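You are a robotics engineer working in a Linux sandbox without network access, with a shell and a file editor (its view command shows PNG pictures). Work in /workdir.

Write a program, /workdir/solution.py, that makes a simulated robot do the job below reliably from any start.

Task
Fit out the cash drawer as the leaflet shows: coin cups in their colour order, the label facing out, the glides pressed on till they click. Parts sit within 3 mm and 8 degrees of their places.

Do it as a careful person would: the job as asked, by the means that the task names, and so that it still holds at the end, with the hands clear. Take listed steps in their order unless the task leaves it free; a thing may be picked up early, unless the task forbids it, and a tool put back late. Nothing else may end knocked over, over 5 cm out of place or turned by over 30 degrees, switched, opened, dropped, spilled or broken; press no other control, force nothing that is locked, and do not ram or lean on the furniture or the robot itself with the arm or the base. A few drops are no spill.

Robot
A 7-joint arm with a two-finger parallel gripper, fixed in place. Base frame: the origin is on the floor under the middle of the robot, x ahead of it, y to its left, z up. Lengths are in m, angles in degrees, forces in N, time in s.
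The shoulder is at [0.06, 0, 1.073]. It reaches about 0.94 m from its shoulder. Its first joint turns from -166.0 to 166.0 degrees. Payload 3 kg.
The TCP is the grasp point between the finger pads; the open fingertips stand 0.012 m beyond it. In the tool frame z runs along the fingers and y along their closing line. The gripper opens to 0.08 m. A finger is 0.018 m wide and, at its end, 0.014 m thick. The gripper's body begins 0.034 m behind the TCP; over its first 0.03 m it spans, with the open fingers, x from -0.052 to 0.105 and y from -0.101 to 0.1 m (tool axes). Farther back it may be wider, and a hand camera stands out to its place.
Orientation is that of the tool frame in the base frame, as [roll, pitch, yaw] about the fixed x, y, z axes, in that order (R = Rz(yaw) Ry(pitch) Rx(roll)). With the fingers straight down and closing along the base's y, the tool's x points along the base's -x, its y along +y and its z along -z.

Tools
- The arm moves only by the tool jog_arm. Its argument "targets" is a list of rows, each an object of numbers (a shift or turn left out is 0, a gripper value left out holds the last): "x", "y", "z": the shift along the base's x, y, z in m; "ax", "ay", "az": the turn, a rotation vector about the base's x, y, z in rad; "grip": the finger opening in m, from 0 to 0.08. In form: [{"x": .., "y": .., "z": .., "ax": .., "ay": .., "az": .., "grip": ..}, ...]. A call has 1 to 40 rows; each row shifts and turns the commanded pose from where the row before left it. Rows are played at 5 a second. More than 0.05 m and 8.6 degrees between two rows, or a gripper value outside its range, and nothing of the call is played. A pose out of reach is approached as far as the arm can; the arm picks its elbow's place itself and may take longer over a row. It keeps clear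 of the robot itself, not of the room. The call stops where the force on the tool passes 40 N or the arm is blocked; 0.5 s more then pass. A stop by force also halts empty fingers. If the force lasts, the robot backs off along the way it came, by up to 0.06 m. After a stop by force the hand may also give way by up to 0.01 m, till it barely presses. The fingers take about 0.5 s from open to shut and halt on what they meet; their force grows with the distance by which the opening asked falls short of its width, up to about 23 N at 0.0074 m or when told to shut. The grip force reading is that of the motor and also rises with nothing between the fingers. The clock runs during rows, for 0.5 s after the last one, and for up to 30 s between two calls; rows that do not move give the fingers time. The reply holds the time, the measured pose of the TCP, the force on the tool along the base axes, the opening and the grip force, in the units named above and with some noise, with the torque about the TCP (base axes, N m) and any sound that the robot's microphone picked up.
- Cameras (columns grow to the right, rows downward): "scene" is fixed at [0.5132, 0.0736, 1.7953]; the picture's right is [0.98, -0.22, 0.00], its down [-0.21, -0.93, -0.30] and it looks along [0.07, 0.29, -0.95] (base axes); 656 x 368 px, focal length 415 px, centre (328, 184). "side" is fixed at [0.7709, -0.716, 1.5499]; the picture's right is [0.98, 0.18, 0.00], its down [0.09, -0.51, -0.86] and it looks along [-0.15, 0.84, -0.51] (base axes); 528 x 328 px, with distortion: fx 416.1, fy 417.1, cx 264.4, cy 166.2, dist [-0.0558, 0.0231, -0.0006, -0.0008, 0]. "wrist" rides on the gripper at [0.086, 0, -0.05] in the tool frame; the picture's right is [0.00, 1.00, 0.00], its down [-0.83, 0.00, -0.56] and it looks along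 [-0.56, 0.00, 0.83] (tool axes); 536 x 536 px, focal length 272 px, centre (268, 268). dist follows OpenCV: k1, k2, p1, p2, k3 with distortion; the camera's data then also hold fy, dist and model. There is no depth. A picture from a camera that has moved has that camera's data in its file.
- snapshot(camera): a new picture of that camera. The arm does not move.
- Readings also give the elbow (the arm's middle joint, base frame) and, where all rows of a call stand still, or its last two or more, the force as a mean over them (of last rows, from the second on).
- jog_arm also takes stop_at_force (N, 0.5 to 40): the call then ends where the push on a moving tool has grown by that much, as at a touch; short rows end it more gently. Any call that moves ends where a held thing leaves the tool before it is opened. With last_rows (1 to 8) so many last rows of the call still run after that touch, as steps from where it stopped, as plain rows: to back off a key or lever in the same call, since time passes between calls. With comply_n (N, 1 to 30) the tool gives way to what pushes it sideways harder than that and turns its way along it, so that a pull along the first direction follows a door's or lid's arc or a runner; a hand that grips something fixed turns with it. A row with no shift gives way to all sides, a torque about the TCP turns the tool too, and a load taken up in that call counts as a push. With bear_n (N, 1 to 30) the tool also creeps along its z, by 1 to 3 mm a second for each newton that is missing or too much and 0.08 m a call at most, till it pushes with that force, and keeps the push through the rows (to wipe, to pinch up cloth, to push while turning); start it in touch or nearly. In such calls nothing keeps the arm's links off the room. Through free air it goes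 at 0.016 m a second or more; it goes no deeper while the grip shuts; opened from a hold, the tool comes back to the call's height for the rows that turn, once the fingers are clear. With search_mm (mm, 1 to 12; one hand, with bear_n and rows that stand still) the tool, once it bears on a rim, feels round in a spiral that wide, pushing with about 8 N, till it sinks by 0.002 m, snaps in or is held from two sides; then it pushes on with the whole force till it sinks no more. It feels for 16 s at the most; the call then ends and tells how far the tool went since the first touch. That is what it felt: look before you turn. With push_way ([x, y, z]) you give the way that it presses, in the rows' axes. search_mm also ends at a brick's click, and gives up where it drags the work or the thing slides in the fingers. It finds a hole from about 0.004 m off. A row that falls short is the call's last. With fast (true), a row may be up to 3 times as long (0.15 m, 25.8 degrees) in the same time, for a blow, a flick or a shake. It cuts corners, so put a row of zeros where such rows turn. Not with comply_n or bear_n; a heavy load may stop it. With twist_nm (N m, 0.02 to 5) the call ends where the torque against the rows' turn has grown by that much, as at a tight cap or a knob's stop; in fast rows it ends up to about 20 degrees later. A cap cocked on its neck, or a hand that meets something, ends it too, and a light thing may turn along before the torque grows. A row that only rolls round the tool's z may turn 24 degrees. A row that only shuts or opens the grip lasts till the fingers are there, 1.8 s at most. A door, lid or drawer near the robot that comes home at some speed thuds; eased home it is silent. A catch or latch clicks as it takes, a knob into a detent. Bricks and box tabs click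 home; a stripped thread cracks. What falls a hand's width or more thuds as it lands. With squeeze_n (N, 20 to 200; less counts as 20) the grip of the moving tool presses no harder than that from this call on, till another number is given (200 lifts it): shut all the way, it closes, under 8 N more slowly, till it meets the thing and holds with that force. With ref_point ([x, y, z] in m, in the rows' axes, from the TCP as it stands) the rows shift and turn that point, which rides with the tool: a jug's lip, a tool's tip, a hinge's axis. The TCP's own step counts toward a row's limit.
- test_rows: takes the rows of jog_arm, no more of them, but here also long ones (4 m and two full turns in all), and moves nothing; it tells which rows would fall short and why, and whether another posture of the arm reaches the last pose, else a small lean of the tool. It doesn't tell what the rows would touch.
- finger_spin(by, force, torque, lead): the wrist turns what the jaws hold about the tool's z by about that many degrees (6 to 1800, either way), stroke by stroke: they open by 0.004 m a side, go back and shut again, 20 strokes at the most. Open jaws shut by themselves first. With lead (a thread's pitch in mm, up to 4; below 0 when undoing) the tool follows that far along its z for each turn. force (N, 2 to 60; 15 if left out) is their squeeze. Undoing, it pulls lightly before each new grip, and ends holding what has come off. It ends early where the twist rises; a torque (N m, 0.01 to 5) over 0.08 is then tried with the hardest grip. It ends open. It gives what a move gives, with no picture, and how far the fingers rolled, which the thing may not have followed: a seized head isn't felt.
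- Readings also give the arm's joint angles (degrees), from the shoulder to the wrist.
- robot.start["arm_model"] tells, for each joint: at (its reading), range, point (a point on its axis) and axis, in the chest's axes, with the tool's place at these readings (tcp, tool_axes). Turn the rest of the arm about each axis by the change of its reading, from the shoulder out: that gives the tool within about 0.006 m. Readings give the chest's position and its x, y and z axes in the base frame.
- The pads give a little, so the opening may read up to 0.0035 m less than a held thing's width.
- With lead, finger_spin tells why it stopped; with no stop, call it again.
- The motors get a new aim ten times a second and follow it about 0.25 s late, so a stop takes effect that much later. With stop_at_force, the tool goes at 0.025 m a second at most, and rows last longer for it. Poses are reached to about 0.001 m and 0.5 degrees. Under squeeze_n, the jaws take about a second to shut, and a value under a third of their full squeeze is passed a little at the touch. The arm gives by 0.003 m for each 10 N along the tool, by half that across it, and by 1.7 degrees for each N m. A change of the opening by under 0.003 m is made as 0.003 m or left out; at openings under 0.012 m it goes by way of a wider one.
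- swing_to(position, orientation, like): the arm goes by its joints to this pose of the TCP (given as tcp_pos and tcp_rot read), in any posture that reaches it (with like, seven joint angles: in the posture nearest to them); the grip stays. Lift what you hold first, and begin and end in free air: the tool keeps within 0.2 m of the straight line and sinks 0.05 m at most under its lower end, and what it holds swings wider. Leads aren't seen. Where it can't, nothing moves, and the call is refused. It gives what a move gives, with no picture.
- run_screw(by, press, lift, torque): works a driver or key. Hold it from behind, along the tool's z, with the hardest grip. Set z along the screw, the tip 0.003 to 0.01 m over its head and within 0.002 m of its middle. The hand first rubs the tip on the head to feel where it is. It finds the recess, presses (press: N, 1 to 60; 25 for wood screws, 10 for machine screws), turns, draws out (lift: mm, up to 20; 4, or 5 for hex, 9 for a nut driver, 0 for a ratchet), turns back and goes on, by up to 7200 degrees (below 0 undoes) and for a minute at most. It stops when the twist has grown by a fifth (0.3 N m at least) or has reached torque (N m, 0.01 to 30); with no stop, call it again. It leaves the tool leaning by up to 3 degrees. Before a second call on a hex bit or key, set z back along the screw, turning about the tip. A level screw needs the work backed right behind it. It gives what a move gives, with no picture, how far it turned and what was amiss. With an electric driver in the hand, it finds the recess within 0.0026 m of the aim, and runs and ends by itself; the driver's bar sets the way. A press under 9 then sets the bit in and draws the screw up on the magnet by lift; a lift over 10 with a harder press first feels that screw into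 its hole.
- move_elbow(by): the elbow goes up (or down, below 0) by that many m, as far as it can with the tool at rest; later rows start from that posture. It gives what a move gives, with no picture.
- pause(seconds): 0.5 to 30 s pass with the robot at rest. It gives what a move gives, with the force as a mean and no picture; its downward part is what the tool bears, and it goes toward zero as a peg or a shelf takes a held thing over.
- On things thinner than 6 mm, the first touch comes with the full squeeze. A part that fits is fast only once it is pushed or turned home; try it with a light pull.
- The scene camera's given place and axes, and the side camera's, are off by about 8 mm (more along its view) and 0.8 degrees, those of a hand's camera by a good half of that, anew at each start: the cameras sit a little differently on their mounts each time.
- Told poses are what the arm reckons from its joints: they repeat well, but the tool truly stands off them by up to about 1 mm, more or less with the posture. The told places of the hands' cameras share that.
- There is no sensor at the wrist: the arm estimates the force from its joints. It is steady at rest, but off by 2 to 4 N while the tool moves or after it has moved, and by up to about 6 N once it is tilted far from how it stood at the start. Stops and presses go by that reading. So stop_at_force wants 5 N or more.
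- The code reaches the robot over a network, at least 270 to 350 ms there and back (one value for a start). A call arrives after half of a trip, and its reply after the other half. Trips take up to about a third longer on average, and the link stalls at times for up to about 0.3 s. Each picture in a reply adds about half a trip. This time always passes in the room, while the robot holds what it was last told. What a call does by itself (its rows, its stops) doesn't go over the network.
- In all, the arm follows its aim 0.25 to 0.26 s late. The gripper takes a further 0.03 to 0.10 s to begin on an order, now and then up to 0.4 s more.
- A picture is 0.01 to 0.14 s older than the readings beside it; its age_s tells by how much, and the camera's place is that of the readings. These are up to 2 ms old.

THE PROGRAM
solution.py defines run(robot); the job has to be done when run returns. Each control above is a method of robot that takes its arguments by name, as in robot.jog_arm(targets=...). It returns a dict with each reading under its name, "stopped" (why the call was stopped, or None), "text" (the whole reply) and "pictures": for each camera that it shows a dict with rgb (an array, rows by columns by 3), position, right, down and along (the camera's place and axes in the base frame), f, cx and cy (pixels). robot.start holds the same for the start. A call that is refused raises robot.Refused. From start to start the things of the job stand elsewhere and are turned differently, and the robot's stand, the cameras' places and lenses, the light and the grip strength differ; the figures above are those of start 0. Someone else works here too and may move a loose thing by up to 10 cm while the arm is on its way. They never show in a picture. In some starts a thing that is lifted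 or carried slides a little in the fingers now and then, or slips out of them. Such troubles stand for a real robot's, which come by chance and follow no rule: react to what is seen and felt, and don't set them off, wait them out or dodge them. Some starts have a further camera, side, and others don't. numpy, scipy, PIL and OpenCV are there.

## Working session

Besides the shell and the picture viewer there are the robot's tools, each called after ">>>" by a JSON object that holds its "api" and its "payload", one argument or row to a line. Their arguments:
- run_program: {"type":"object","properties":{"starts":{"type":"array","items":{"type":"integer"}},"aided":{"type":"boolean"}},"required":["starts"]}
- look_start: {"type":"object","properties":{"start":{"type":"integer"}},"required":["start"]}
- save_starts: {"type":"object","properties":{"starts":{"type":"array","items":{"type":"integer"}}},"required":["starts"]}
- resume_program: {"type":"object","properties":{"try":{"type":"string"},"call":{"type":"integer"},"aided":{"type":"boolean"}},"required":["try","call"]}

Start 0 reads:
clock: 0.0
tcp_pos: [0.2543, 0.4251, 1.0875]
tcp_rot: [-180.0, 0.0, -179.9]
force: [0.0, 0.0, 0.0]
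wrist_torque: [0.0, 0.0, 0.0]
opening: 0.0799
finger_force: 0.1
joint angles: [64.9, -14.4, 0.5, 132.1, 0.1, 62.4, 65.2]
elbow: [0.0598, 0.001, 1.3999]
chest position: [0.0001, -0.0002, 1.073]
chest axes: [[1.0, 0.0, 0.0], [0.0, 1.0, 0.0], [0.0, 0.0, 1.0]]
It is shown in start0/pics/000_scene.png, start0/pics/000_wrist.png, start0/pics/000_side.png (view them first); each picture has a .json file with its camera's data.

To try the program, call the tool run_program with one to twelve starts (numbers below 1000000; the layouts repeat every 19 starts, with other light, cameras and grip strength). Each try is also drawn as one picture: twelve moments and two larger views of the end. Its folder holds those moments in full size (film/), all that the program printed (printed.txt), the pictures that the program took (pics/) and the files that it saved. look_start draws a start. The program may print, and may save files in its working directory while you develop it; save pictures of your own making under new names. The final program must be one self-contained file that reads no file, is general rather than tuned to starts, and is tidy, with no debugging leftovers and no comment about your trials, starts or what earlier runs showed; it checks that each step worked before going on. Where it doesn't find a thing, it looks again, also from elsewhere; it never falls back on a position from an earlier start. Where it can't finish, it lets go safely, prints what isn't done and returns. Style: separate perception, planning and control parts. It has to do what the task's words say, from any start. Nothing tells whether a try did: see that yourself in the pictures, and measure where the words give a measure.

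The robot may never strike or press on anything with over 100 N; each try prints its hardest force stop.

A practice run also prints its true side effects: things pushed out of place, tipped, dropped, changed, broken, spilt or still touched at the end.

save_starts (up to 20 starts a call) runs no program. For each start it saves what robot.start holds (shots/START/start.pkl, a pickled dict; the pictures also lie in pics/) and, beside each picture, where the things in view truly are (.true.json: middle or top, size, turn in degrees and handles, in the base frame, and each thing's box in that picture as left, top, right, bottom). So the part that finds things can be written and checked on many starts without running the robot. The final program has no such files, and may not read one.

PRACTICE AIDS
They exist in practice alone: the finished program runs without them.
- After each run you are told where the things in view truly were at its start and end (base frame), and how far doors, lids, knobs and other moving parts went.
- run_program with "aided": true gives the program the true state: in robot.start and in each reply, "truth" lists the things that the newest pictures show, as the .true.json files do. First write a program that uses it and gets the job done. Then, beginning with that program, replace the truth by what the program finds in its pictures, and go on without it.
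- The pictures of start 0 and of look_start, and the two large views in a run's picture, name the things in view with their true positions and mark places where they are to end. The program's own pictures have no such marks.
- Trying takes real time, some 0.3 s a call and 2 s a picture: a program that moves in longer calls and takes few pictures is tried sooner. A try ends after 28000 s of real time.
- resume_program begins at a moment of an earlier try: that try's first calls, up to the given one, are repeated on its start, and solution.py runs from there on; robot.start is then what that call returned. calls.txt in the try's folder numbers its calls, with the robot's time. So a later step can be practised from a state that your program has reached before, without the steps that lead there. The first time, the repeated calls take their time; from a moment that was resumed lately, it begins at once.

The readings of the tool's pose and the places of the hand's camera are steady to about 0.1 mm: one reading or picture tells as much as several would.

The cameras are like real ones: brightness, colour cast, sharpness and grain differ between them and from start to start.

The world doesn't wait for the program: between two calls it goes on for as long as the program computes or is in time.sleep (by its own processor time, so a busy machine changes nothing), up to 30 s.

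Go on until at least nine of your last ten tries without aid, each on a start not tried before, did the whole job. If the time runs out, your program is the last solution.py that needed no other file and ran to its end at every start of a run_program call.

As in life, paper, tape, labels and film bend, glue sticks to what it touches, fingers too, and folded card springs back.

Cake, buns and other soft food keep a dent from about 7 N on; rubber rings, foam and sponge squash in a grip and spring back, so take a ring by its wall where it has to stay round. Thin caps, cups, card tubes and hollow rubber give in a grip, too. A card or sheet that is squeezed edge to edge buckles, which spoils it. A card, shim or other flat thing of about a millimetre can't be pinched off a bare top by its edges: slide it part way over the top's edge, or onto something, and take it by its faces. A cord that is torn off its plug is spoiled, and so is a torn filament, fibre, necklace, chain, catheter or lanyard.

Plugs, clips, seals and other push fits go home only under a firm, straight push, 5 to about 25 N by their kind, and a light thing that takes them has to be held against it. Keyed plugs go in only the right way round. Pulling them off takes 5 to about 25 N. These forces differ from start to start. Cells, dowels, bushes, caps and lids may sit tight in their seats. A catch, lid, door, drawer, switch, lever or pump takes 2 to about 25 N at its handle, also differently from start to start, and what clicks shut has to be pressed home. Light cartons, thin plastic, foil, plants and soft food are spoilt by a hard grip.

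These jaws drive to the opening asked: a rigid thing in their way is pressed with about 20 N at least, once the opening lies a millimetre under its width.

```bash
cd /workdir; ls -laR . | head -50; cat start0/pics/*.json; nproc; python3 -c "import sys, numpy, scipy, cv2, PIL; print(sys.version, numpy.__version__, scipy.__version__, cv2.__version__, PIL.__version__)"
```

```text
.:
total 16
drwxr-xr-x  4 agent agent 4096 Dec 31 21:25 .
drwxr-xr-x 22 root  root  4096 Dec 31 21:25 ..
drwxr-xr-x  2 agent agent 4096 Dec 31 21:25 pics
drwxr-xr-x  3 agent agent 4096 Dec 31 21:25 start0

./pics:
total 8
drwxr-xr-x 2 agent agent 4096 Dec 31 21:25 .
drwxr-xr-x 4 agent agent 4096 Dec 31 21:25 ..

./start0:
total 12
drwxr-xr-x 3 agent agent 4096 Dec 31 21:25 .
drwxr-xr-x 4 agent agent 4096 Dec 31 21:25 ..
drwxr-xr-x 2 agent agent 4096 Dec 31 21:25 pics

./start0/pics:
total 1208
drwxr-xr-x 2 agent agent   4096 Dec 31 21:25 .
drwxr-xr-x 3 agent agent   4096 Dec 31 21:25 ..
-rw-r--r-- 1 agent agent    198 Jan  1  1970 000_scene.json
-rw-r--r-- 1 agent agent 446484 Jan  1  1970 000_scene.png
-rw-r--r-- 1 agent agent    274 Jan  1  1970 000_side.json
-rw-r--r-- 1 agent agent 302975 Jan  1  1970 000_side.png
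-rw-r--r-- 1 agent agent    194 Jan  1  1970 000_wrist.json
-rw-r--r-- 1 agent agent 460704 Jan  1  1970 000_wrist.png
{"position": [0.5132, 0.0736, 1.7953], "right": [0.9753, -0.2208, 0.0], "down": [-0.2108, -0.9312, -0.2973], "along": [0.0656, 0.2899, -0.9548], "f": 415.3, "cx": 328.0, "cy": 184.0, "age_s": 0.051}{"position": [0.7709, -0.716, 1.5499], "right": [0.9844, 0.176, 0.0], "down": [0.0903, -0.505, -0.8584], "along": [-0.1511, 0.845, -0.5131], "f": 416.1, "cx": 264.4, "cy": 166.2, "fy": 417.1, "dist": [-0.0558, 0.0231, -0.0006, -0.0008, 0], "model": "radial", "age_s": 0.023}{"position": [0.1685, 0.4246, 1.1371], "right": [-0.001, 1.0, -0.0021], "down": [0.827, 0.0021, 0.5621], "along": [0.5621, -0.0012, -0.827], "f": 272.0, "cx": 268.0, "cy": 268.0, "age_s": 0.029}2
3.13.15 (main, Aug  5 2026, 12:25:43) [GCC 15.3.0] 2.3.5 1.16.1 4.12.0 12.3.0
```

View /workdir/start0/pics/000_scene.png

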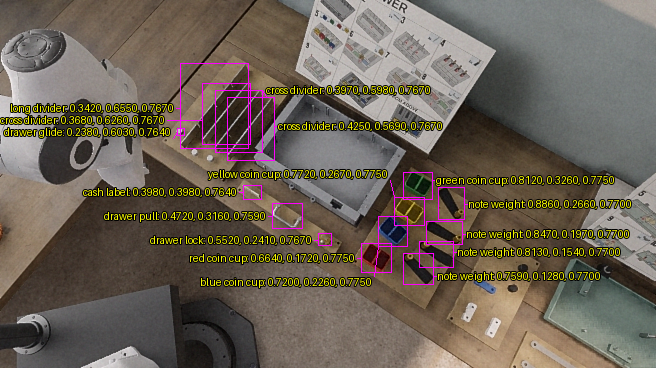

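View /workdir/start0/pics/000_wrist.png

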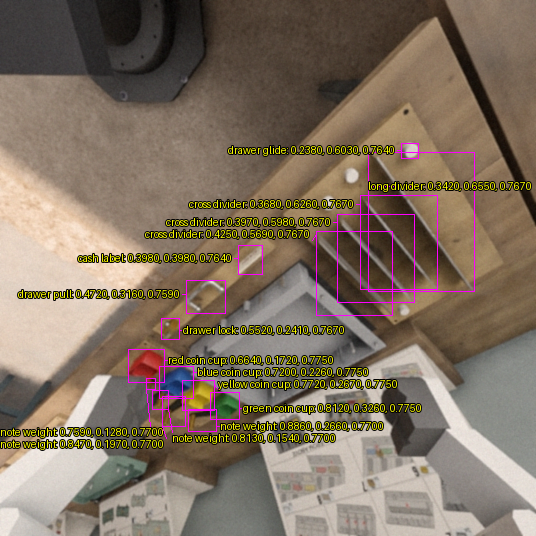

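View /workdir/start0/pics/000_side.png

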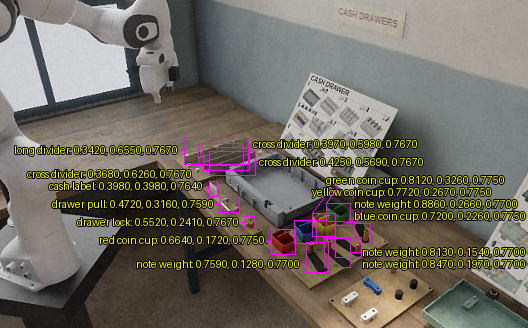

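>>> {"api": "save_starts", "payload": {
  "starts": [0,1,2,3,4,5,6,7,8,9,10,11,12,13,14,15,16,17,18]
}}

```text
shots/0: start.pkl, pics/000_scene.true.json, pics/000_wrist.true.json, pics/000_side.true.json
shots/1: start.pkl, pics/000_scene.true.json, pics/000_wrist.true.json, pics/000_side.true.json
shots/2: start.pkl, pics/000_scene.true.json, pics/000_wrist.true.json, pics/000_side.true.json
shots/3: start.pkl, pics/000_scene.true.json, pics/000_wrist.true.json, pics/000_side.true.json
shots/4: start.pkl, pics/000_scene.true.json, pics/000_wrist.true.json, pics/000_side.true.json
shots/5: start.pkl, pics/000_scene.true.json, pics/000_wrist.true.json, pics/000_side.true.json
shots/6: start.pkl, pics/000_scene.true.json, pics/000_wrist.true.json, pics/000_side.true.json
shots/7: start.pkl, pics/000_scene.true.json, pics/000_wrist.true.json, pics/000_side.true.json
shots/8: start.pkl, pics/000_scene.true.json, pics/000_wrist.true.json, pics/000_side.true.json
shots/9: start.pkl, pics/000_scene.true.json, pics/000_wrist.true.json, pics/000_side.true.json
shots/10: start.pkl, pics/000_scene.true.json, pics/000_wrist.true.json, pics/000_side.true.json
shots/11: start.pkl, pics/000_scene.true.json, pics/000_wrist.true.json, pics/000_side.true.json
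shots/12: start.pkl, pics/000_scene.true.json, pics/000_wrist.true.json, pics/000_side.true.json
shots/13: start.pkl, pics/000_scene.true.json, pics/000_wrist.true.json, pics/000_side.true.json
shots/14: start.pkl, pics/000_scene.true.json, pics/000_wrist.true.json, pics/000_side.true.json
shots/15: start.pkl, pics/000_scene.true.json, pics/000_wrist.true.json, pics/000_side.true.json
shots/16: start.pkl, pics/000_scene.true.json, pics/000_wrist.true.json, pics/000_side.true.json
shots/17: start.pkl, pics/000_scene.true.json, pics/000_wrist.true.json, pics/000_side.true.json
shots/18: start.pkl, pics/000_scene.true.json, pics/000_wrist.true.json, pics/000_side.true.json
```

```bash
cd /workdir; ls -R shots | head -40; cat shots/0/pics/*scene*.true.json
```

```text
shots:
0
1
10
11
12
13
14
15
16
17
18
2
3
4
5
6
7
8
9

shots/0:
pics
start.pkl

shots/0/pics:
000_scene.json
000_scene.png
000_scene.true.json
000_side.json
000_side.png
000_side.true.json
000_wrist.json
000_wrist.png
000_wrist.true.json

shots/1:
pics
start.pkl

{"time_s": 0.0, "things": [{"name": "long divider", "centre": [0.342, 0.655, 0.767], "size": [0.284, 0.002, 0.044], "yaw": 45.0, "tilt": 0, "foot_top_z": [0.745, 0.789], "box": [180, 63, 248, 148]}, {"name": "cross divider", "centre": [0.425, 0.569, 0.767], "size": [0.198, 0.002, 0.044], "yaw": 45.0, "tilt": 0, "foot_top_z": [0.745, 0.789], "box": [227, 97, 274, 160]}, {"name": "cross divider", "centre": [0.397, 0.598, 0.767], "size": [0.198, 0.002, 0.044], "yaw": 45.0, "tilt": 0, "foot_top_z": [0.745, 0.789], "box": [215, 90, 262, 152]}, {"name": "cross divider", "centre": [0.368, 0.626, 0.767], "size": [0.198, 0.002, 0.044], "yaw": 45.0, "tilt": 0, "foot_top_z": [0.745, 0.789], "box": [202, 83, 250, 144]}, {"name": "yellow coin cup", "centre": [0.772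, 0.267, 0.775], "size": [0.06, 0.044, 0.046], "yaw": -48.0, "tilt": 0, "foot_top_z": [0.752, 0.798], "box": [394, 197, 424, 225]}, {"name": "note weight", "centre": [0.759, 0.128, 0.77], "size": [0.028, 0.087, 0.037], "yaw": 31.0, "tilt": 0, "foot_top_z": [0.752, 0.789], "box": [403, 253, 433, 284]}, {"name": "red coin cup", "centre": [0.664, 0.172, 0.775], "size": [0.06, 0.044, 0.046], "yaw": -45.0, "tilt": 0, "foot_top_z": [0.752, 0.798], "box": [361, 243, 391, 272]}, {"name": "note weight", "centre": [0.813, 0.154, 0.77], "size": [0.028, 0.087, 0.037], "yaw": 46.0, "tilt": 0, "foot_top_z": [0.752, 0.789], "box": [419, 241, 453, 267]}, {"name": "green coin cup", "centre": [0.812, 0.326, 0.775], "size": [0.06, 0.044, 0.046], "yaw": -44.0, "tilt": 0, "foot_top_z": [0.752, 0.798], "box": [403, 172, 432, 199]}, {"name": "note weight", "centre": [0.847, 0.197, 0.77], "size": [0.028, 0.087, 0.037], "yaw": -133.0, "tilt": 0, "foot_top_z": [0.752, 0.789], "box": [426, 221, 462, 244]}, {"name": "blue coin cup", "centre": [0.72, 0.226, 0.775], "size": [0.06, 0.044, 0.046], "yaw": -55.0, "tilt": 0, "foot_top_z": [0.752, 0.798], "box": [378, 216, 407, 246]}, {"name": "note weight", "centre": [0.886, 0.266, 0.77], "size": [0.028, 0.087, 0.037], "yaw": -166.0, "tilt": 0, "foot_top_z": [0.752, 0.789], "box": [438, 187, 464, 219]}, {"name": "drawer lock", "centre": [0.552, 0.241, 0.767], "size": [0.03, 0.02, 0.044], "yaw": -45.0, "tilt": 0, "foot_top_z": [0.745, 0.789], "box": [318, 233, 331, 245]}, {"name": "drawer pull", "centre": [0.472, 0.316, 0.759], "size": [0.076, 0.038, 0.029], "yaw": -45.0, "tilt": 3, "foot_top_z": [0.744, 0.774], "box": [272, 203, 302, 228]}, {"name": "cash label", "centre": [0.398, 0.398, 0.764], "size": [0.05, 0.002, 0.038], "yaw": -45.0, "tilt": 0, "foot_top_z":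 [0.745, 0.783], "box": [243, 185, 261, 199]}, {"name": "drawer glide", "centre": [0.238, 0.603, 0.764], "size": [0.016, 0.016, 0.012], "yaw": -8.0, "tilt": 0, "foot_top_z": [0.758, 0.77], "box": [177, 128, 184, 135]}]}
```

```bash
cd /workdir; mkdir -p dev view; cat > dev/a1.py <<'E'
import pickle, json, numpy as np
s=pickle.load(open('shots/0/start.pkl','rb'))
for k,v in s.items():
    if k=='pictures':
        for c,p in v.items(): print(c,{a:(b if a!='rgb' else b.shape) for a,b in p.items()})
    else: print(k,':',v)
for i in range(19):
    s=pickle.load(open(f'shots/{i}/start.pkl','rb'))
    print('==',i,s['tcp_pos'],s['tcp_rot'],{c:(p['rgb'].shape[:2],p['f'],p['position']) for c,p in s['pictures'].items()}, s.get('chest position'))
    seen={}
    for c in ('scene','wrist','side'):
        for t in json.load(open(f'shots/{i}/pics/000_{c}.true.json'))['things']:
            seen[(t['name'],tuple(t['centre']))]=t
    if i<4:
      for k,t in sorted(seen.items()): print('  ',t['name'],t['centre'],t['size'],t['yaw'],t['tilt'],t['foot_top_z'])
    else: print(sorted(k[0] for k in seen))
E
python3 dev/a1.py
```

```text
stopped : None
text : clock: 0.0
tcp_pos: [0.2543, 0.4251, 1.0875]
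tcp_rot: [-180.0, 0.0, -179.9]
force: [0.0, 0.0, 0.0]
wrist_torque: [0.0, 0.0, 0.0]
opening: 0.0799
finger_force: 0.1
joint angles: [64.9, -14.4, 0.5, 132.1, 0.1, 62.4, 65.2]
elbow: [0.0598, 0.001, 1.3999]
chest position: [0.0001, -0.0002, 1.073]
chest axes: [[1.0, 0.0, 0.0], [0.0, 1.0, 0.0], [0.0, 0.0, 1.0]]
clock : 0.0
tcp_pos : [0.2543, 0.4251, 1.0875]
tcp_rot : [-180.0, 0.0, -179.9]
force : [0.0, 0.0, 0.0]
wrist_torque : [0.0, 0.0, 0.0]
opening : 0.0799
finger_force : 0.1
joint angles : [64.9, -14.4, 0.5, 132.1, 0.1, 62.4, 65.2]
elbow : [0.0598, 0.001, 1.3999]
chest position : [0.0001, -0.0002, 1.073]
chest axes : [[1.0, 0.0, 0.0], [0.0, 1.0, 0.0], [0.0, 0.0, 1.0]]
scene {'position': array([0.5132, 0.0736, 1.7953]), 'right': array([ 0.9753, -0.2208,  0.    ]), 'down': array([-0.2108, -0.9312, -0.2973]), 'along': array([ 0.0656,  0.2899, -0.9548]), 'f': 415.3, 'cx': 328.0, 'cy': 184.0, 'age_s': 0.051, 'rgb': (368, 656, 3)}
wrist {'position': array([0.1685, 0.4246, 1.1371]), 'right': array([-0.001 ,  1.    , -0.0021]), 'down': array([0.827 , 0.0021, 0.5621]), 'along': array([ 0.5621, -0.0012, -0.827 ]), 'f': 272.0, 'cx': 268.0, 'cy': 268.0, 'age_s': 0.029, 'rgb': (536, 536, 3)}
side {'position': array([ 0.7709, -0.716 ,  1.5499]), 'right': array([0.9844, 0.176 , 0.    ]), 'down': array([ 0.0903, -0.505 , -0.8584]), 'along': array([-0.1511,  0.845 , -0.5131]), 'f': 416.1, 'cx': 264.4, 'cy': 166.2, 'fy': 417.1, 'dist': array([-0.0558,  0.0231, -0.0006, -0.0008,  0.    ]), 'model': 'radial', 'age_s': 0.023, 'rgb': (328, 528, 3)}
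arm_model : {'at': [64.87, -14.41, 0.54, 132.06, 0.13, 62.39, 65.23], 'range': [[-164.0, 164.0], [-99.0, 99.0], [-164.0, 164.0], [6.0, 174.0], [-164.0, 164.0], [-33.0, 179.0], [-209.0, 119.0]], 'point': [[0.06, 0.0, 0.0], [0.06, 0.0, 0.0], [0.0266, -0.0712, 0.3061], [0.0598, 0.0015, 0.3266], [0.2177, 0.3454, 0.2215], [0.2177, 0.3454, 0.2215], [0.2544, 0.4253, 0.1144]], 'axis': [[0.0, 0.0, 1.0], [-0.9053, 0.4247, 0.0], [-0.1057, -0.2253, 0.9685], [-0.9092, 0.4165, -0.0023], [0.3699, 0.8049, -0.4641], [-0.9087, 0.4174, -0.0003], [0.0, -0.0008, -1.0]], 'slides': [False, False, False, False, False, False, False], 'tcp': [0.2544, 0.4252, 0.0144], 'tool_axes': [[-1.0, -0.0017, 0.0], [-0.0017, 1.0, -0.0008], [0.0, -0.0008, -1.0]]}
== 0 [0.2543, 0.4251, 1.0875] [-180.0, 0.0, -179.9] {'scene': ((368, 656), 415.3, array([0.5132, 0.0736, 1.7953])), 'wrist': ((536, 536), 272.0, array([0.1685, 0.4246, 1.1371])), 'side': ((328, 528), 416.1, array([ 0.7709, -0.716 ,  1.5499]))} [0.0001, -0.0002, 1.073]
   blue coin cup [0.72, 0.226, 0.775] [0.06, 0.044, 0.046] -55.0 0 [0.752, 0.798]
   cash label [0.398, 0.398, 0.764] [0.05, 0.002, 0.038] -45.0 0 [0.745, 0.783]
   cross divider [0.368, 0.626, 0.767] [0.198, 0.002, 0.044] 45.0 0 [0.745, 0.789]
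   cross divider [0.397, 0.598, 0.767] [0.198, 0.002, 0.044] 45.0 0 [0.745, 0.789]
   cross divider [0.425, 0.569, 0.767] [0.198, 0.002, 0.044] 45.0 0 [0.745, 0.789]
   drawer glide [0.238, 0.603, 0.764] [0.016, 0.016, 0.012] -8.0 0 [0.758, 0.77]
   drawer lock [0.552, 0.241, 0.767] [0.03, 0.02, 0.044] -45.0 0 [0.745, 0.789]
   drawer pull [0.472, 0.316, 0.759] [0.076, 0.038, 0.029] -45.0 3 [0.744, 0.774]
   green coin cup [0.812, 0.326, 0.775] [0.06, 0.044, 0.046] -44.0 0 [0.752, 0.798]
   long divider [0.342, 0.655, 0.767] [0.284, 0.002, 0.044] 45.0 0 [0.745, 0.789]
   note weight [0.759, 0.128, 0.77] [0.028, 0.087, 0.037] 31.0 0 [0.752, 0.789]
   note weight [0.813, 0.154, 0.77] [0.028, 0.087, 0.037] 46.0 0 [0.752, 0.789]
   note weight [0.847, 0.197, 0.77] [0.028, 0.087, 0.037] -133.0 0 [0.752, 0.789]
   note weight [0.886, 0.266, 0.77] [0.028, 0.087, 0.037] -166.0 0 [0.752, 0.789]
   red coin cup [0.664, 0.172, 0.775] [0.06, 0.044, 0.046] -45.0 0 [0.752, 0.798]
   yellow coin cup [0.772, 0.267, 0.775] [0.06, 0.044, 0.046] -48.0 0 [0.752, 0.798]
== 1 [0.4627, 0.2157, 1.0414] [179.9, 0.0, 180.0] {'scene': ((368, 656), 422.9, array([0.3987, 0.5612, 1.8105])), 'wrist': ((536, 536), 272.0, array([0.3761, 0.215 , 1.0911])), 'side': ((328, 528), 354.8, array([-0.2045,  0.4565,  1.5622]))} [0.0, 0.0001, 1.073]
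   blue coin cup [0.641, 0.212, 0.775] [0.06, 0.044, 0.046] -46.0 0 [0.752, 0.798]
   cash label [0.327, 0.398, 0.764] [0.05, 0.002, 0.038] -45.0 0 [0.745, 0.783]
   cross divider [0.298, 0.626, 0.767] [0.198, 0.002, 0.044] 45.0 0 [0.745, 0.789]
   cross divider [0.326, 0.598, 0.767] [0.198, 0.002, 0.044] 45.0 0 [0.745, 0.789]
   cross divider [0.354, 0.569, 0.767] [0.198, 0.002, 0.044] 45.0 0 [0.745, 0.789]
   drawer glide [0.202, 0.632, 0.764] [0.016, 0.016, 0.012] -173.0 0 [0.758, 0.77]
   drawer lock [0.481, 0.241, 0.767] [0.03, 0.02, 0.044] -45.0 0 [0.745, 0.789]
   drawer pull [0.401, 0.316, 0.759] [0.076, 0.038, 0.029] -45.0 3 [0.744, 0.774]
   green coin cup [0.752, 0.336, 0.775] [0.06, 0.044, 0.046] -53.0 0 [0.752, 0.798]
   long divider [0.271, 0.655, 0.767] [0.284, 0.002, 0.044] 45.0 0 [0.745, 0.789]
   note weight [0.653, 0.12, 0.77] [0.028, 0.087, 0.037] 50.0 0 [0.752, 0.789]
   note weight [0.714, 0.15, 0.77] [0.028, 0.087, 0.037] 38.0 0 [0.752, 0.789]
   note weight [0.755, 0.195, 0.77] [0.028, 0.087, 0.037] 48.0 0 [0.752, 0.789]
   note weight [0.819, 0.256, 0.77] [0.028, 0.087, 0.037] 45.0 0 [0.752, 0.789]
   red coin cup [0.576, 0.175, 0.775] [0.06, 0.044, 0.046] -39.0 0 [0.752, 0.798]
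   yellow coin cup [0.697, 0.275, 0.775] [0.06, 0.044, 0.046] -45.0 0 [0.752, 0.798]
== 2 [0.341, 0.4437, 1.0388] [-180.0, 0.0, 180.0] {'scene': ((368, 656), 505.5, array([-0.3171,  0.5147,  1.3011])), 'wrist': ((536, 536), 272.0, array([0.2554, 0.4438, 1.0887])), 'side': ((328, 528), 356.8, array([ 0.8184, -0.4576,  1.38  ]))} [-0.0, 0.0001, 1.0729]
   blue coin cup [0.716, 0.153, 0.775] [0.06, 0.044, 0.046] -45.0 0 [0.752, 0.798]
   cash label [0.398, 0.327, 0.764] [0.05, 0.002, 0.038] -45.0 0 [0.745, 0.783]
   cross divider [0.368, 0.555, 0.767] [0.198, 0.002, 0.044] 45.0 0 [0.745, 0.789]
   cross divider [0.397, 0.527, 0.767] [0.198, 0.002, 0.044] 45.0 0 [0.745, 0.789]
   cross divider [0.425, 0.499, 0.767] [0.198, 0.002, 0.044] 45.0 0 [0.745, 0.789]
   drawer glide [0.285, 0.588, 0.764] [0.016, 0.016, 0.012] -155.0 0 [0.758, 0.77]
   drawer lock [0.552, 0.17, 0.767] [0.03, 0.02, 0.044] -45.0 0 [0.745, 0.789]
   drawer pull [0.472, 0.245, 0.759] [0.076, 0.038, 0.029] -45.0 3 [0.744, 0.774]
   green coin cup [0.82, 0.268, 0.775] [0.06, 0.044, 0.046] 147.0 0 [0.752, 0.798]
   long divider [0.342, 0.585, 0.767] [0.284, 0.002, 0.044] 45.0 0 [0.745, 0.789]
   note weight [0.707, 0.015, 0.77] [0.028, 0.087, 0.037] 67.0 0 [0.752, 0.789]
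   note weight [0.78, 0.085, 0.77] [0.028, 0.087, 0.037] -147.0 0 [0.752, 0.789]
   note weight [0.818, 0.126, 0.77] [0.028, 0.087, 0.037] 43.0 0 [0.752, 0.789]
   note weight [0.89, 0.191, 0.77] [0.028, 0.087, 0.037] -83.0 0 [0.752, 0.789]
   red coin cup [0.664, 0.106, 0.775] [0.06, 0.044, 0.046] -39.0 0 [0.752, 0.798]
   yellow coin cup [0.766, 0.207, 0.775] [0.06, 0.044, 0.046] -45.0 0 [0.752, 0.798]
== 3 [0.1371, 0.5026, 1.0577] [-180.0, 0.0, -180.0] {'scene': ((368, 656), 426.5, array([0.2968, 0.2507, 1.8192])), 'wrist': ((536, 536), 272.0, array([0.0512, 0.502 , 1.1077])), 'side': ((328, 528), 416.1, array([ 0.659 , -0.7138,  1.6507]))} [0.0001, 0.0001, 1.073]
   blue coin cup [0.645, 0.162, 0.775] [0.06, 0.044, 0.046] -54.0 0 [0.752, 0.798]
   cash label [0.327, 0.327, 0.764] [0.05, 0.002, 0.038] -45.0 0 [0.745, 0.783]
   cross divider [0.298, 0.555, 0.767] [0.198, 0.002, 0.044] 45.0 0 [0.745, 0.789]
   cross divider [0.326, 0.527, 0.767] [0.198, 0.002, 0.044] 45.0 0 [0.745, 0.789]
   cross divider [0.354, 0.499, 0.767] [0.198, 0.002, 0.044] 45.0 0 [0.745, 0.789]
   drawer glide [0.172, 0.541, 0.764] [0.016, 0.016, 0.012] -29.0 0 [0.758, 0.77]
   drawer lock [0.481, 0.17, 0.767] [0.03, 0.02, 0.044] -45.0 0 [0.745, 0.789]
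   drawer pull [0.401, 0.245, 0.759] [0.076, 0.038, 0.029] -45.0 3 [0.744, 0.774]
   green coin cup [0.748, 0.252, 0.775] [0.06, 0.044, 0.046] -46.0 0 [0.752, 0.798]
   long divider [0.271, 0.585, 0.767] [0.284, 0.002, 0.044] 45.0 0 [0.745, 0.789]
   note weight [0.657, 0.055, 0.77] [0.028, 0.087, 0.037] 42.0 0 [0.752, 0.789]
   note weight [0.705, 0.083, 0.77] [0.028, 0.087, 0.037] 49.0 0 [0.752, 0.789]
   note weight [0.772, 0.139, 0.77] [0.028, 0.087, 0.037] 41.0 0 [0.752, 0.789]
   note weight [0.802, 0.177, 0.77] [0.028, 0.087, 0.037] 42.0 0 [0.752, 0.789]
   red coin cup [0.58, 0.119, 0.775] [0.06, 0.044, 0.046] 54.0 0 [0.752, 0.798]
   yellow coin cup [0.697, 0.204, 0.775] [0.06, 0.044, 0.046] -45.0 0 [0.752, 0.798]
== 4 [0.4704, 0.1758, 1.0556] [180.0, -0.1, 179.9] {'scene': ((368, 656), 426.6, array([0.4992, 0.4276, 1.8288])), 'wrist': ((536, 536), 272.0, array([0.3848, 0.1763, 1.1057])), 'side': ((328, 528), 360.9, array([-0.309 ,  0.6681,  1.4182]))} [0.0001, -0.0001, 1.0731]
['blue coin cup', 'cash label', 'cross divider', 'cross divider', 'cross divider', 'drawer glide', 'drawer lock', 'drawer pull', 'green coin cup', 'long divider', 'note weight', 'note weight', 'note weight', 'note weight', 'red coin cup', 'yellow coin cup']
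== 5 [0.3969, 0.395, 1.02] [-180.0, 0.0, -179.9] {'scene': ((368, 656), 420.0, array([ 0.3799, -0.1   ,  1.787 ])), 'wrist': ((536, 536), 272.0, array([0.3111, 0.3943, 1.0696])), 'side': ((328, 528), 381.9, array([-0.3197,  0.2678,  1.5331]))} [0.0, -0.0, 1.0731]
['blue coin cup', 'cash label', 'cross divider', 'cross divider', 'cross divider', 'drawer glide', 'drawer lock', 'drawer pull', 'green coin cup', 'long divider', 'note weight', 'note weight', 'note weight', 'note weight', 'red coin cup', 'yellow coin cup']
== 6 [0.3548, 0.331, 1.0716] [-180.0, 0.0, -180.0] {'scene': ((368, 656), 429.3, array([0.3047, 0.3403, 1.8233])), 'wrist': ((536, 536), 272.0, array([0.2692, 0.3307, 1.1216])), 'side': ((328, 528), 341.3, array([-0.1634,  0.7327,  1.4801]))} [-0.0001, 0.0001, 1.0731]
['blue coin cup', 'cash label', 'cross divider', 'cross divider', 'cross divider', 'drawer glide', 'drawer lock', 'drawer pull', 'green coin cup', 'long divider', 'note weight', 'note weight', 'note weight', 'note weight', 'red coin cup', 'yellow coin cup']
== 7 [0.4372, 0.2109, 1.0178] [-179.9, 0.0, -180.0] {'scene': ((368, 656), 467.9, array([0.5281, 0.5646, 1.7668])), 'wrist': ((536, 536), 272.0, array([0.3513, 0.2101, 1.0675])), 'side': ((328, 528), 348.4, array([-0.2562,  0.6255,  1.4172]))} [0.0001, 0.0001, 1.073]
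['blue coin cup', 'cash label', 'cross divider', 'cross divider', 'cross divider', 'drawer glide', 'drawer lock', 'drawer pull', 'green coin cup', 'long divider', 'note weight', 'note weight', 'note weight', 'note weight', 'red coin cup', 'yellow coin cup']
== 8 [0.0677, 0.4469, 1.0919] [180.0, 0.0, 180.0] {'scene': ((368, 656), 479.8, array([0.098 , 0.2992, 1.768 ])), 'wrist': ((536, 536), 272.0, array([-0.0184,  0.4474,  1.1418])), 'side': ((328, 528), 295.7, array([ 0.7374, -0.2211,  1.5461]))} [0.0, -0.0, 1.0732]
['blue coin cup', 'cash label', 'cross divider', 'cross divider', 'cross divider', 'drawer glide', 'drawer lock', 'drawer pull', 'green coin cup', 'long divider', 'note weight', 'note weight', 'note weight', 'note weight', 'red coin cup', 'yellow coin cup']
== 9 [0.5045, -0.0451, 1.0102] [180.0, -0.1, -180.0] {'scene': ((368, 656), 450.6, array([0.2293, 0.2713, 1.8126])), 'wrist': ((536, 536), 272.0, array([ 0.4179, -0.0446,  1.06  ])), 'side': ((328, 528), 416.1, array([-0.2829,  0.6506,  1.8907]))} [-0.0, -0.0002, 1.0729]
['blue coin cup', 'cash label', 'cross divider', 'cross divider', 'cross divider', 'drawer glide', 'drawer lock', 'drawer pull', 'green coin cup', 'long divider', 'note weight', 'note weight', 'note weight', 'note weight', 'red coin cup', 'yellow coin cup']
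== 10 [0.39, 0.3377, 1.0276] [-180.0, 0.0, -180.0] {'scene': ((368, 656), 484.7, array([0.2266, 0.2366, 1.8298])), 'wrist': ((536, 536), 272.0, array([0.303 , 0.338 , 1.0776])), 'side': ((328, 528), 387.0, array([-0.3298,  0.4696,  1.4859]))} [-0.0, -0.0002, 1.073]
['blue coin cup', 'cash label', 'cross divider', 'cross divider', 'cross divider', 'drawer glide', 'drawer lock', 'drawer pull', 'green coin cup', 'long divider', 'note weight', 'note weight', 'note weight', 'note weight', 'red coin cup', 'yellow coin cup']
== 11 [0.3611, 0.3244, 1.0835] [-180.0, 0.0, -180.0] {'scene': ((368, 656), 505.5, array([0.1524, 0.1674, 1.7752])), 'wrist': ((536, 536), 272.0, array([0.2761, 0.3249, 1.132 ])), 'side': ((328, 528), 380.2, array([ 0.6557, -0.3647,  1.4695]))} [-0.0, -0.0, 1.0729]
['blue coin cup', 'cash label', 'cross divider', 'cross divider', 'cross divider', 'drawer glide', 'drawer lock', 'drawer pull', 'green coin cup', 'long divider', 'note weight', 'note weight', 'note weight', 'note weight', 'red coin cup', 'yellow coin cup']
== 12 [0.4182, -0.0078, 1.0798] [-179.9, -0.2, -179.8] {'scene': ((368, 656), 502.1, array([0.3416, 0.15  , 1.8123])), 'wrist': ((536, 536), 272.0, array([ 0.333, -0.008,  1.13 ])), 'side': ((328, 528), 357.7, array([-0.2488,  0.5524,  1.4887]))} [0.0002, -0.0, 1.0729]
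['blue coin cup', 'cash label', 'cross divider', 'cross divider', 'cross divider', 'drawer glide', 'drawer lock', 'drawer pull', 'green coin cup', 'long divider', 'note weight', 'note weight', 'note weight', 'note weight', 'red coin cup', 'yellow coin cup']
== 13 [0.08, 0.542, 1.0137] [-180.0, 0.0, -180.0] {'scene': ((368, 656), 453.5, array([0.1675, 0.3736, 1.8189])), 'wrist': ((536, 536), 272.0, array([-0.0059,  0.5423,  1.0626])), 'side': ((328, 528), 354.1, array([ 0.6021, -0.3436,  1.489 ]))} [0.0, 0.0001, 1.073]
['blue coin cup', 'cash label', 'cross divider', 'cross divider', 'cross divider', 'drawer glide', 'drawer lock', 'drawer pull', 'green coin cup', 'long divider', 'note weight', 'note weight', 'note weight', 'note weight', 'red coin cup', 'yellow coin cup']
== 14 [0.4262, -0.0341, 0.9925] [-180.0, 0.0, -180.0] {'scene': ((368, 656), 410.8, array([0.0693, 0.283 , 1.7933])), 'wrist': ((536, 536), 272.0, array([ 0.3406, -0.0341,  1.0422])), 'side': ((328, 528), 342.2, array([-0.2389,  0.6817,  1.4207]))} [0.0001, 0.0, 1.0731]
['blue coin cup', 'cash label', 'cross divider', 'cross divider', 'cross divider', 'drawer glide', 'drawer lock', 'drawer pull', 'green coin cup', 'long divider', 'note weight', 'note weight', 'note weight', 'note weight', 'red coin cup', 'yellow coin cup']
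== 15 [0.4635, 0.0054, 1.1018] [179.9, 0.0, -180.0] {'scene': ((368, 656), 505.5, array([0.2063, 0.1691, 1.7579])), 'wrist': ((536, 536), 272.0, array([0.3768, 0.0052, 1.1517])), 'side': ((328, 528), 330.3, array([-0.06  ,  0.6845,  1.487 ]))} [0.0002, 0.0, 1.073]
['blue coin cup', 'cash label', 'cross divider', 'cross divider', 'cross divider', 'drawer glide', 'drawer lock', 'drawer pull', 'green coin cup', 'long divider', 'note weight', 'note weight', 'note weight', 'note weight', 'red coin cup', 'yellow coin cup']
== 16 [0.2417, 0.4268, 1.0539] [-180.0, 0.0, 180.0] {'scene': ((368, 656), 372.8, array([0.4362, 0.0615, 1.7984])), 'wrist': ((536, 536), 272.0, array([0.156 , 0.4264, 1.104 ])), 'side': ((328, 528), 413.8, array([ 0.4171, -0.4953,  1.3781]))} [0.0001, 0.0001, 1.073]
['blue coin cup', 'cash label', 'cross divider', 'cross divider', 'cross divider', 'drawer glide', 'drawer lock', 'drawer pull', 'green coin cup', 'long divider', 'note weight', 'note weight', 'note weight', 'note weight', 'red coin cup', 'yellow coin cup']
== 17 [0.26, 0.413, 1.0539] [-180.0, 0.0, 180.0] {'scene': ((368, 656), 439.3, array([0.602 , 0.4019, 1.8092])), 'wrist': ((536, 536), 272.0, array([0.1741, 0.4137, 1.1039])), 'side': ((328, 528), 295.3, array([ 0.7055, -0.1864,  1.6573]))} [-0.0, -0.0001, 1.073]
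['blue coin cup', 'cash label', 'cross divider', 'cross divider', 'cross divider', 'drawer glide', 'drawer lock', 'drawer pull', 'green coin cup', 'long divider', 'note weight', 'note weight', 'note weight', 'note weight', 'red coin cup', 'yellow coin cup']
== 18 [0.4445, -0.0782, 1.0466] [180.0, -0.1, -180.0] {'scene': ((368, 656), 485.9, array([0.1708, 0.1485, 1.7798])), 'wrist': ((536, 536), 272.0, array([ 0.359 , -0.0781,  1.0964])), 'side': ((328, 528), 356.4, array([-0.2729,  0.4734,  1.3944]))} [0.0, -0.0, 1.0729]
['blue coin cup', 'cash label', 'cross divider', 'cross divider', 'cross divider', 'drawer glide', 'drawer lock', 'drawer pull', 'green coin cup', 'long divider', 'note weight', 'note weight', 'note weight', 'note weight', 'red coin cup', 'yellow coin cup']
```

```bash
cd /workdir; python3 - <<'E'
import cv2, numpy as np
im=cv2.imread('shots/0/pics/000_scene.png')
cv2.imwrite('view/a.png',cv2.resize(im[0:340,150:550],None,fx=3.5,fy=3.5,interpolation=cv2.INTER_CUBIC))
ims=[cv2.resize(cv2.imread(f'shots/{i}/pics/000_scene.png'),(656,368)) for i in range(1,10)]
cv2.imwrite('view/b.png',np.vstack([np.hstack(ims[3*r:3*r+3]) for r in range(3)]))
ims=[cv2.resize(cv2.imread(f'shots/{i}/pics/000_scene.png'),(656,368)) for i in range(10,19)]
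cv2.imwrite('view/c.png',np.vstack([np.hstack(ims[3*r:3*r+3]) for r in range(3)]))
E
```

```text
(no output)
```

View /workdir/view/a.png

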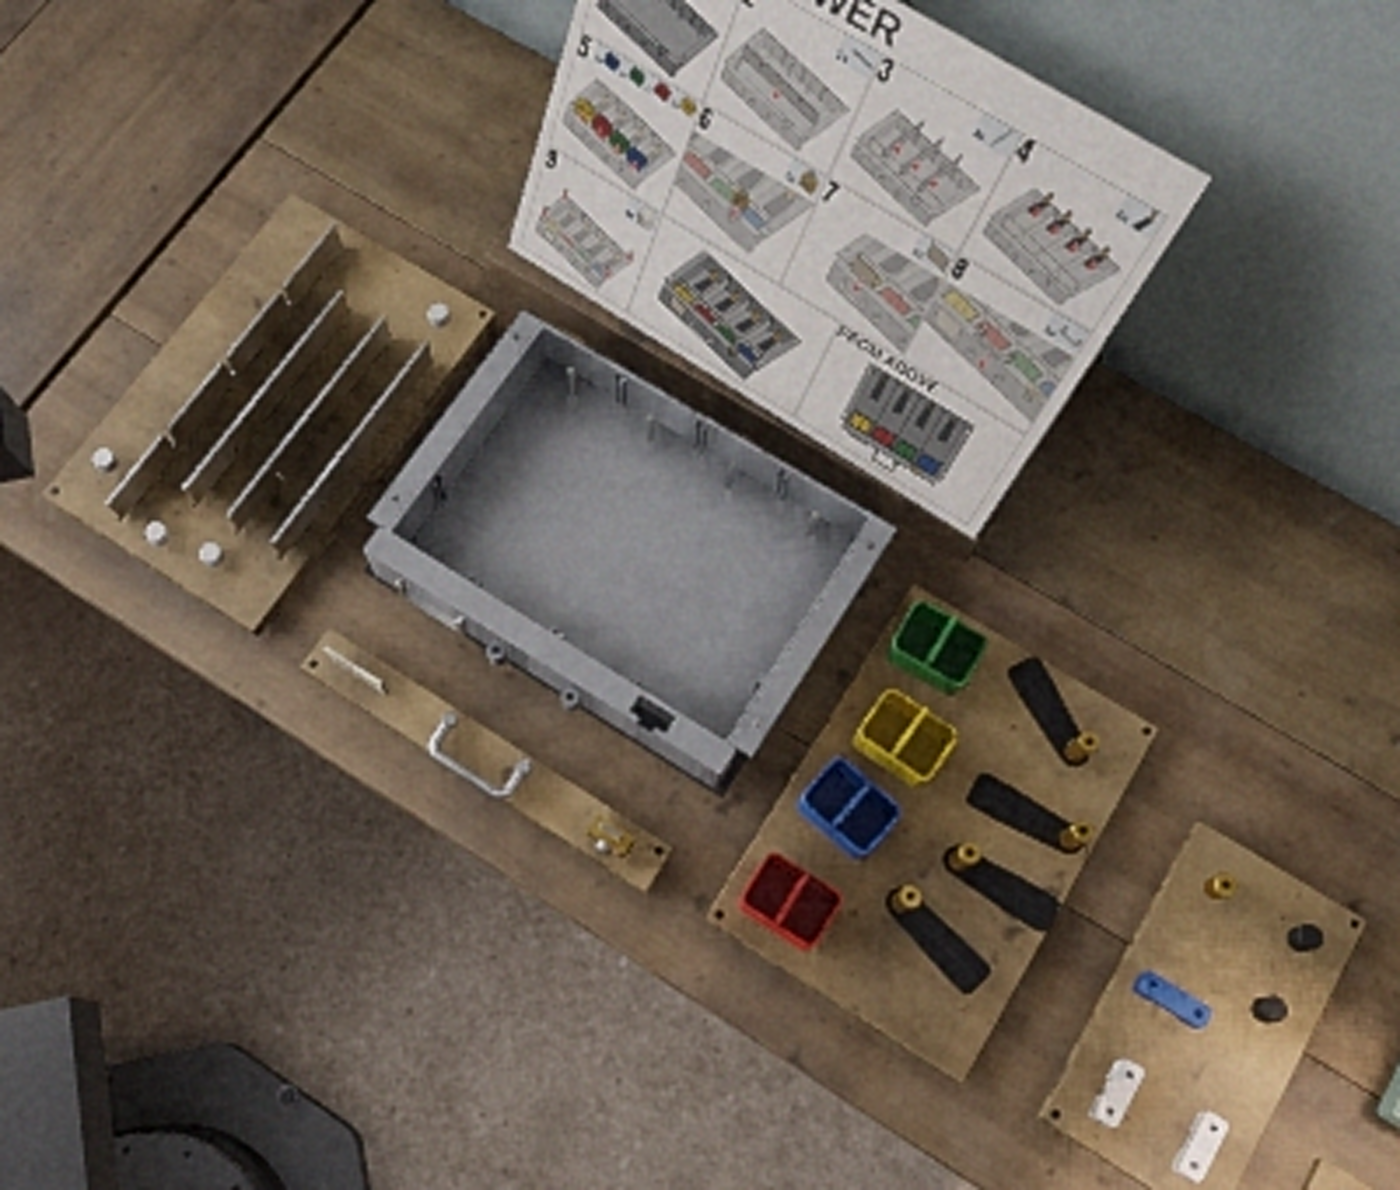

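View /workdir/view/b.png

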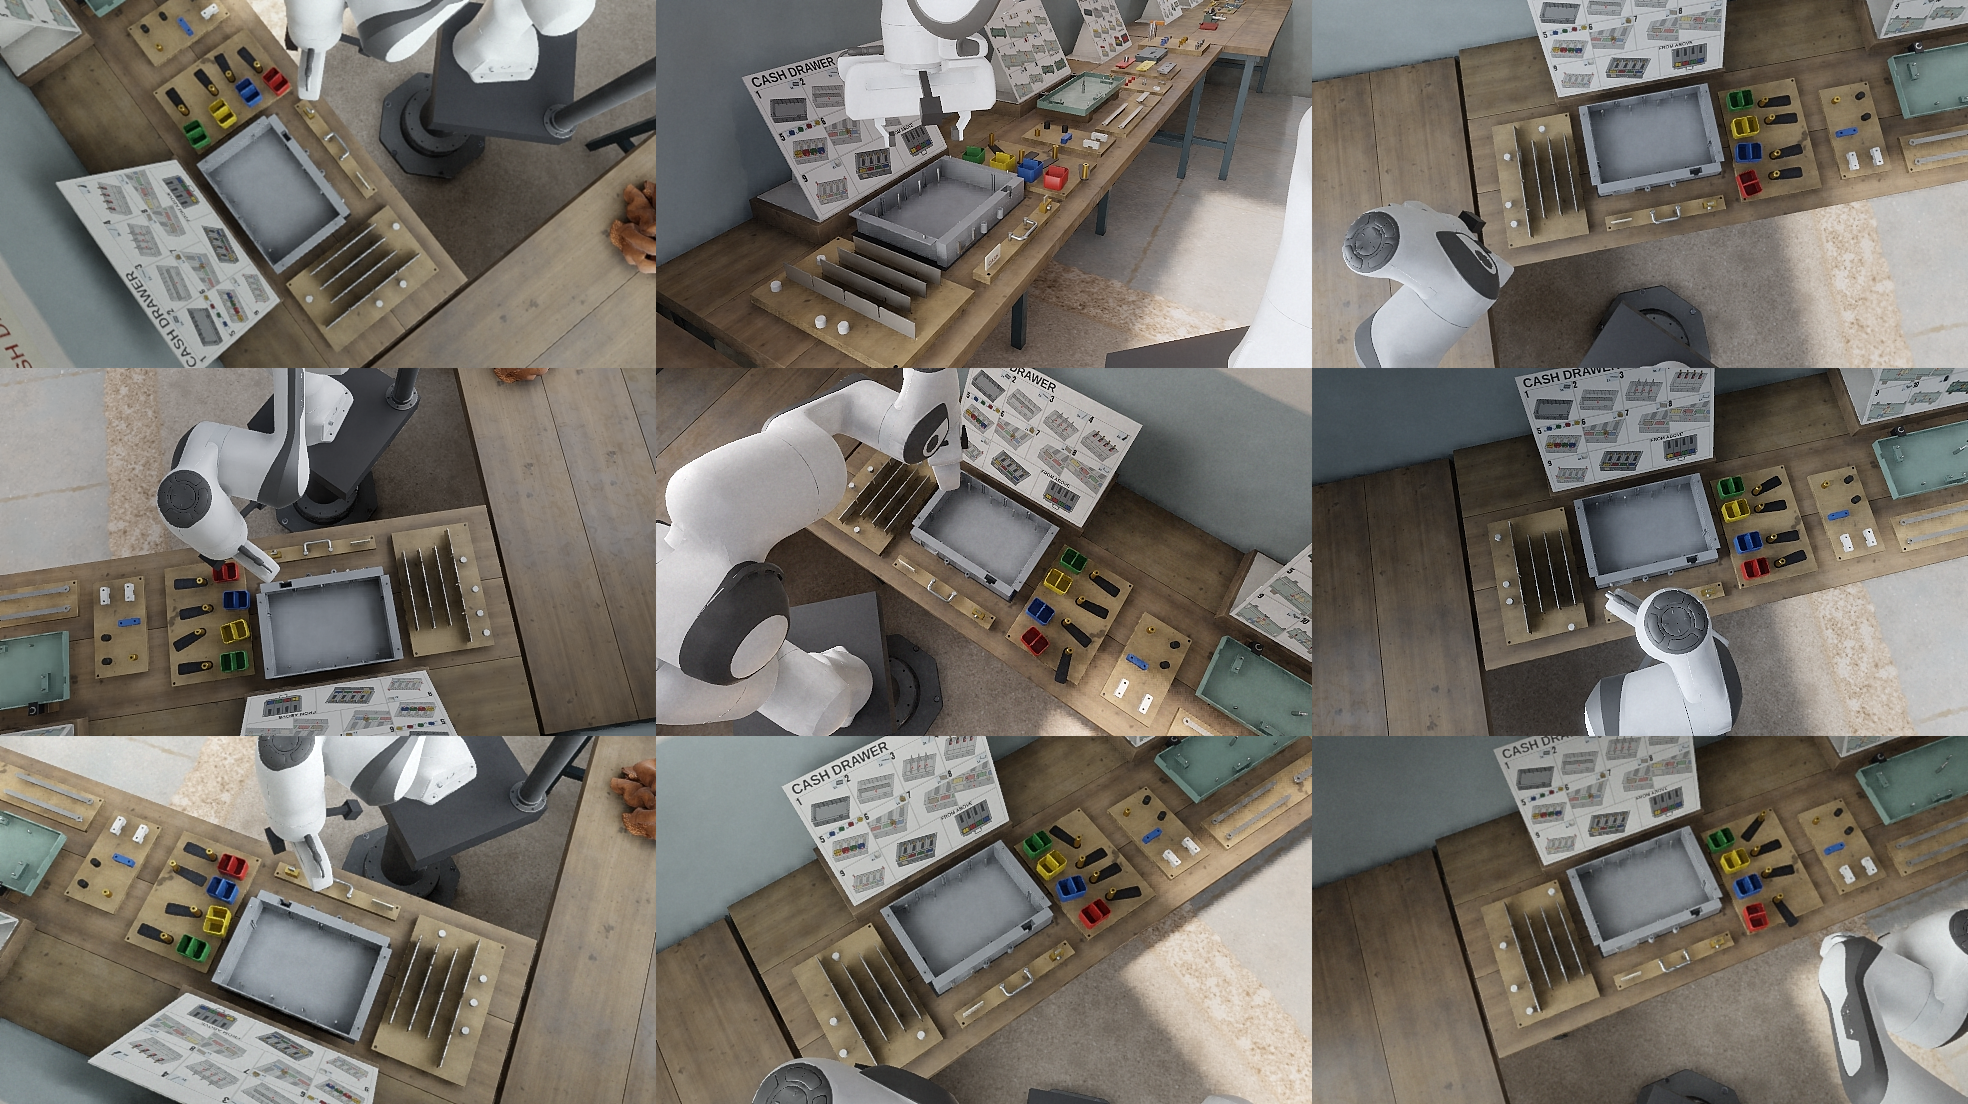

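```bash
cd /workdir; cat > dev/a2.py <<'E'
import pickle, json, numpy as np
c=np.sqrt(.5)
for i in range(19):
    seen={}
    for cam in ('scene','wrist','side'):
        for t in json.load(open(f'shots/{i}/pics/000_{cam}.true.json'))['things']:
            seen[(t['name'],tuple(t['centre']))]=t
    uv=lambda p:np.array([c*(p[0]-p[1]),c*(p[0]+p[1])])
    o=[uv(t['centre']) for t in seen.values() if t['name']=='drawer pull'][0]
    out=[]
    for k,t in sorted(seen.items()):
        if 'divider' in k[0] or k[0] in('cash label','drawer lock','drawer pull'):
            if i>0 and t['yaw'] in (45,-45): continue
        p=uv(t['centre'])-o
        out.append(f"{k[0][:2] if 'cup' in k[0] else k[0].split()[-1][:2]}({p[0]*1000:.0f},{p[1]*1000:.0f},{(t['yaw']+45+180)%360-180:.0f})")
    print(i,o.round(3),' '.join(out))
E
python3 dev/a2.py
```

```text
0 [0.11  0.557] bl(239,112,-10) la(-110,6,0) di(-293,146,90) di(-252,146,90) di(-212,146,90) gl(-368,37,37) lo(110,4,0) pu(0,0,0) gr(233,247,1) di(-332,148,90) we(336,70,76) we(356,127,91) we(349,181,-88) we(328,257,-121) re(238,34,0) ye(247,177,-3)
1 [0.06  0.507] bl(243,96,-1) gl(-364,83,-128) gr(234,262,-8) we(317,40,95) we(339,104,83) we(336,165,93) we(338,253,90) re(223,24,6) ye(238,180,0)
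2 [0.161 0.507] bl(238,107,0) gl(-375,110,-110) gr(230,262,-168) we(329,4,112) we(331,105,-102) we(329,161,88) we(334,257,-38) re(234,37,6) ye(235,181,0)
3 [0.11  0.457] bl(231,114,-9) gl(-371,47,16) gr(240,250,-1) we(315,47,87) we(330,100,94) we(337,187,86) we(332,235,87) re(216,37,99) ye(238,180,0)
4 [0.061 0.407] bl(217,107,175) gl(-375,165,143) gr(237,252,0) we(332,44,85) we(323,118,94) we(344,183,112) we(337,253,90) re(238,34,0) ye(228,182,10)
5 [0.111 0.357] bl(233,93,-4) gl(-380,108,23) gr(237,252,0) we(349,18,15) we(333,103,80) we(336,179,97) we(333,250,86) re(260,25,166) ye(232,184,1)
6 [0.061 0.557] bl(239,102,0) gl(-370,138,-78) gr(237,252,0) we(335,38,96) we(334,98,87) we(328,184,87) we(334,240,105) re(238,34,0) ye(233,190,2)
7 [0.11  0.407] bl(238,107,0) gl(-366,83,71) gr(238,253,0) we(334,33,88) we(334,95,-95) we(304,180,101) we(337,252,90) re(240,45,3) ye(217,177,100)
8 [0.061 0.457] bl(232,115,-16) gl(-380,79,66) gr(238,253,0) we(332,40,68) we(330,105,85) we(329,156,87) we(315,238,-163) re(238,34,0) ye(232,190,5)
9 [0.111 0.507] bl(237,107,0) gl(-369,190,-37) gr(228,245,3) we(300,20,10) we(330,118,80) we(331,188,91) we(327,252,-60) re(221,28,83) ye(237,180,0)
10 [0.061 0.407] bl(227,95,-4) gl(-288,6,91) gr(237,252,0) we(346,40,97) we(332,93,95) we(330,201,89) we(335,257,89) re(242,17,-116) ye(238,170,6)
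11 [0.061 0.457] bl(225,96,3) gl(-265,11,-64) gr(238,253,0) we(337,31,-139) we(354,125,79) we(334,201,94) we(332,254,87) re(209,6,144) ye(243,185,4)
12 [0.06  0.507] bl(243,112,-6) gl(-357,185,106) gr(237,250,-1) we(346,32,179) we(335,123,90) we(338,187,97) we(334,261,90) re(257,40,15) ye(243,185,5)
13 [0.011 0.457] bl(238,106,0) gl(-245,3,77) gr(237,252,0) we(305,25,36) we(337,100,85) we(323,190,83) we(361,242,-90) re(227,37,95) ye(226,177,-46)
14 [0.11  0.407] bl(228,101,-3) gl(-363,133,-11) gr(239,239,-2) we(340,33,91) we(332,92,-96) we(337,164,100) we(358,250,60) re(233,20,-32) ye(224,175,1)
15 [0.161 0.556] bl(230,110,9) gl(-261,23,-95) gr(238,253,0) we(335,35,98) we(337,107,90) we(357,182,-145) we(337,254,90) re(238,34,0) ye(232,181,-4)
16 [0.11  0.457] bl(233,116,-6) gl(-227,4,139) gr(238,253,0) we(330,29,159) we(332,129,91) we(334,187,90) we(328,238,92) re(250,40,9) ye(244,183,3)
17 [0.11  0.457] bl(232,120,15) gl(-375,182,129) gr(238,253,0) we(333,59,89) we(337,107,90) we(349,173,-126) we(330,256,87) re(233,35,2) ye(229,188,2)
18 [0.161 0.457] bl(235,116,-5) gl(-376,34,-24) gr(234,247,4) we(331,28,88) we(330,116,83) we(327,173,86) we(333,233,73) re(232,40,6) ye(231,182,5)
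```

>>> {"api": "look_start", "payload": {
  "start": 2
}}

```text
clock: 0.0
tcp_pos: [0.341, 0.4437, 1.0388]
tcp_rot: [-180.0, 0.0, 180.0]
force: [0.0, 0.0, 0.0]
wrist_torque: [0.0, 0.0, 0.0]
opening: 0.0801
finger_force: 0.0
joint angles: [57.6, -1.8, 0.0, 125.7, 0.0, 56.1, 57.6]
elbow: [0.0991, 0.0611, 1.3911]
chest position: [-0.0, 0.0001, 1.0729]
chest axes: [[1.0, 0.0, 0.0], [0.0, 1.0, 0.0], [0.0, 0.0, 1.0]]
pictures: runs/002_start2/pics/000_scene.png, runs/002_start2/pics/000_wrist.png, runs/002_start2/pics/000_side.png
```

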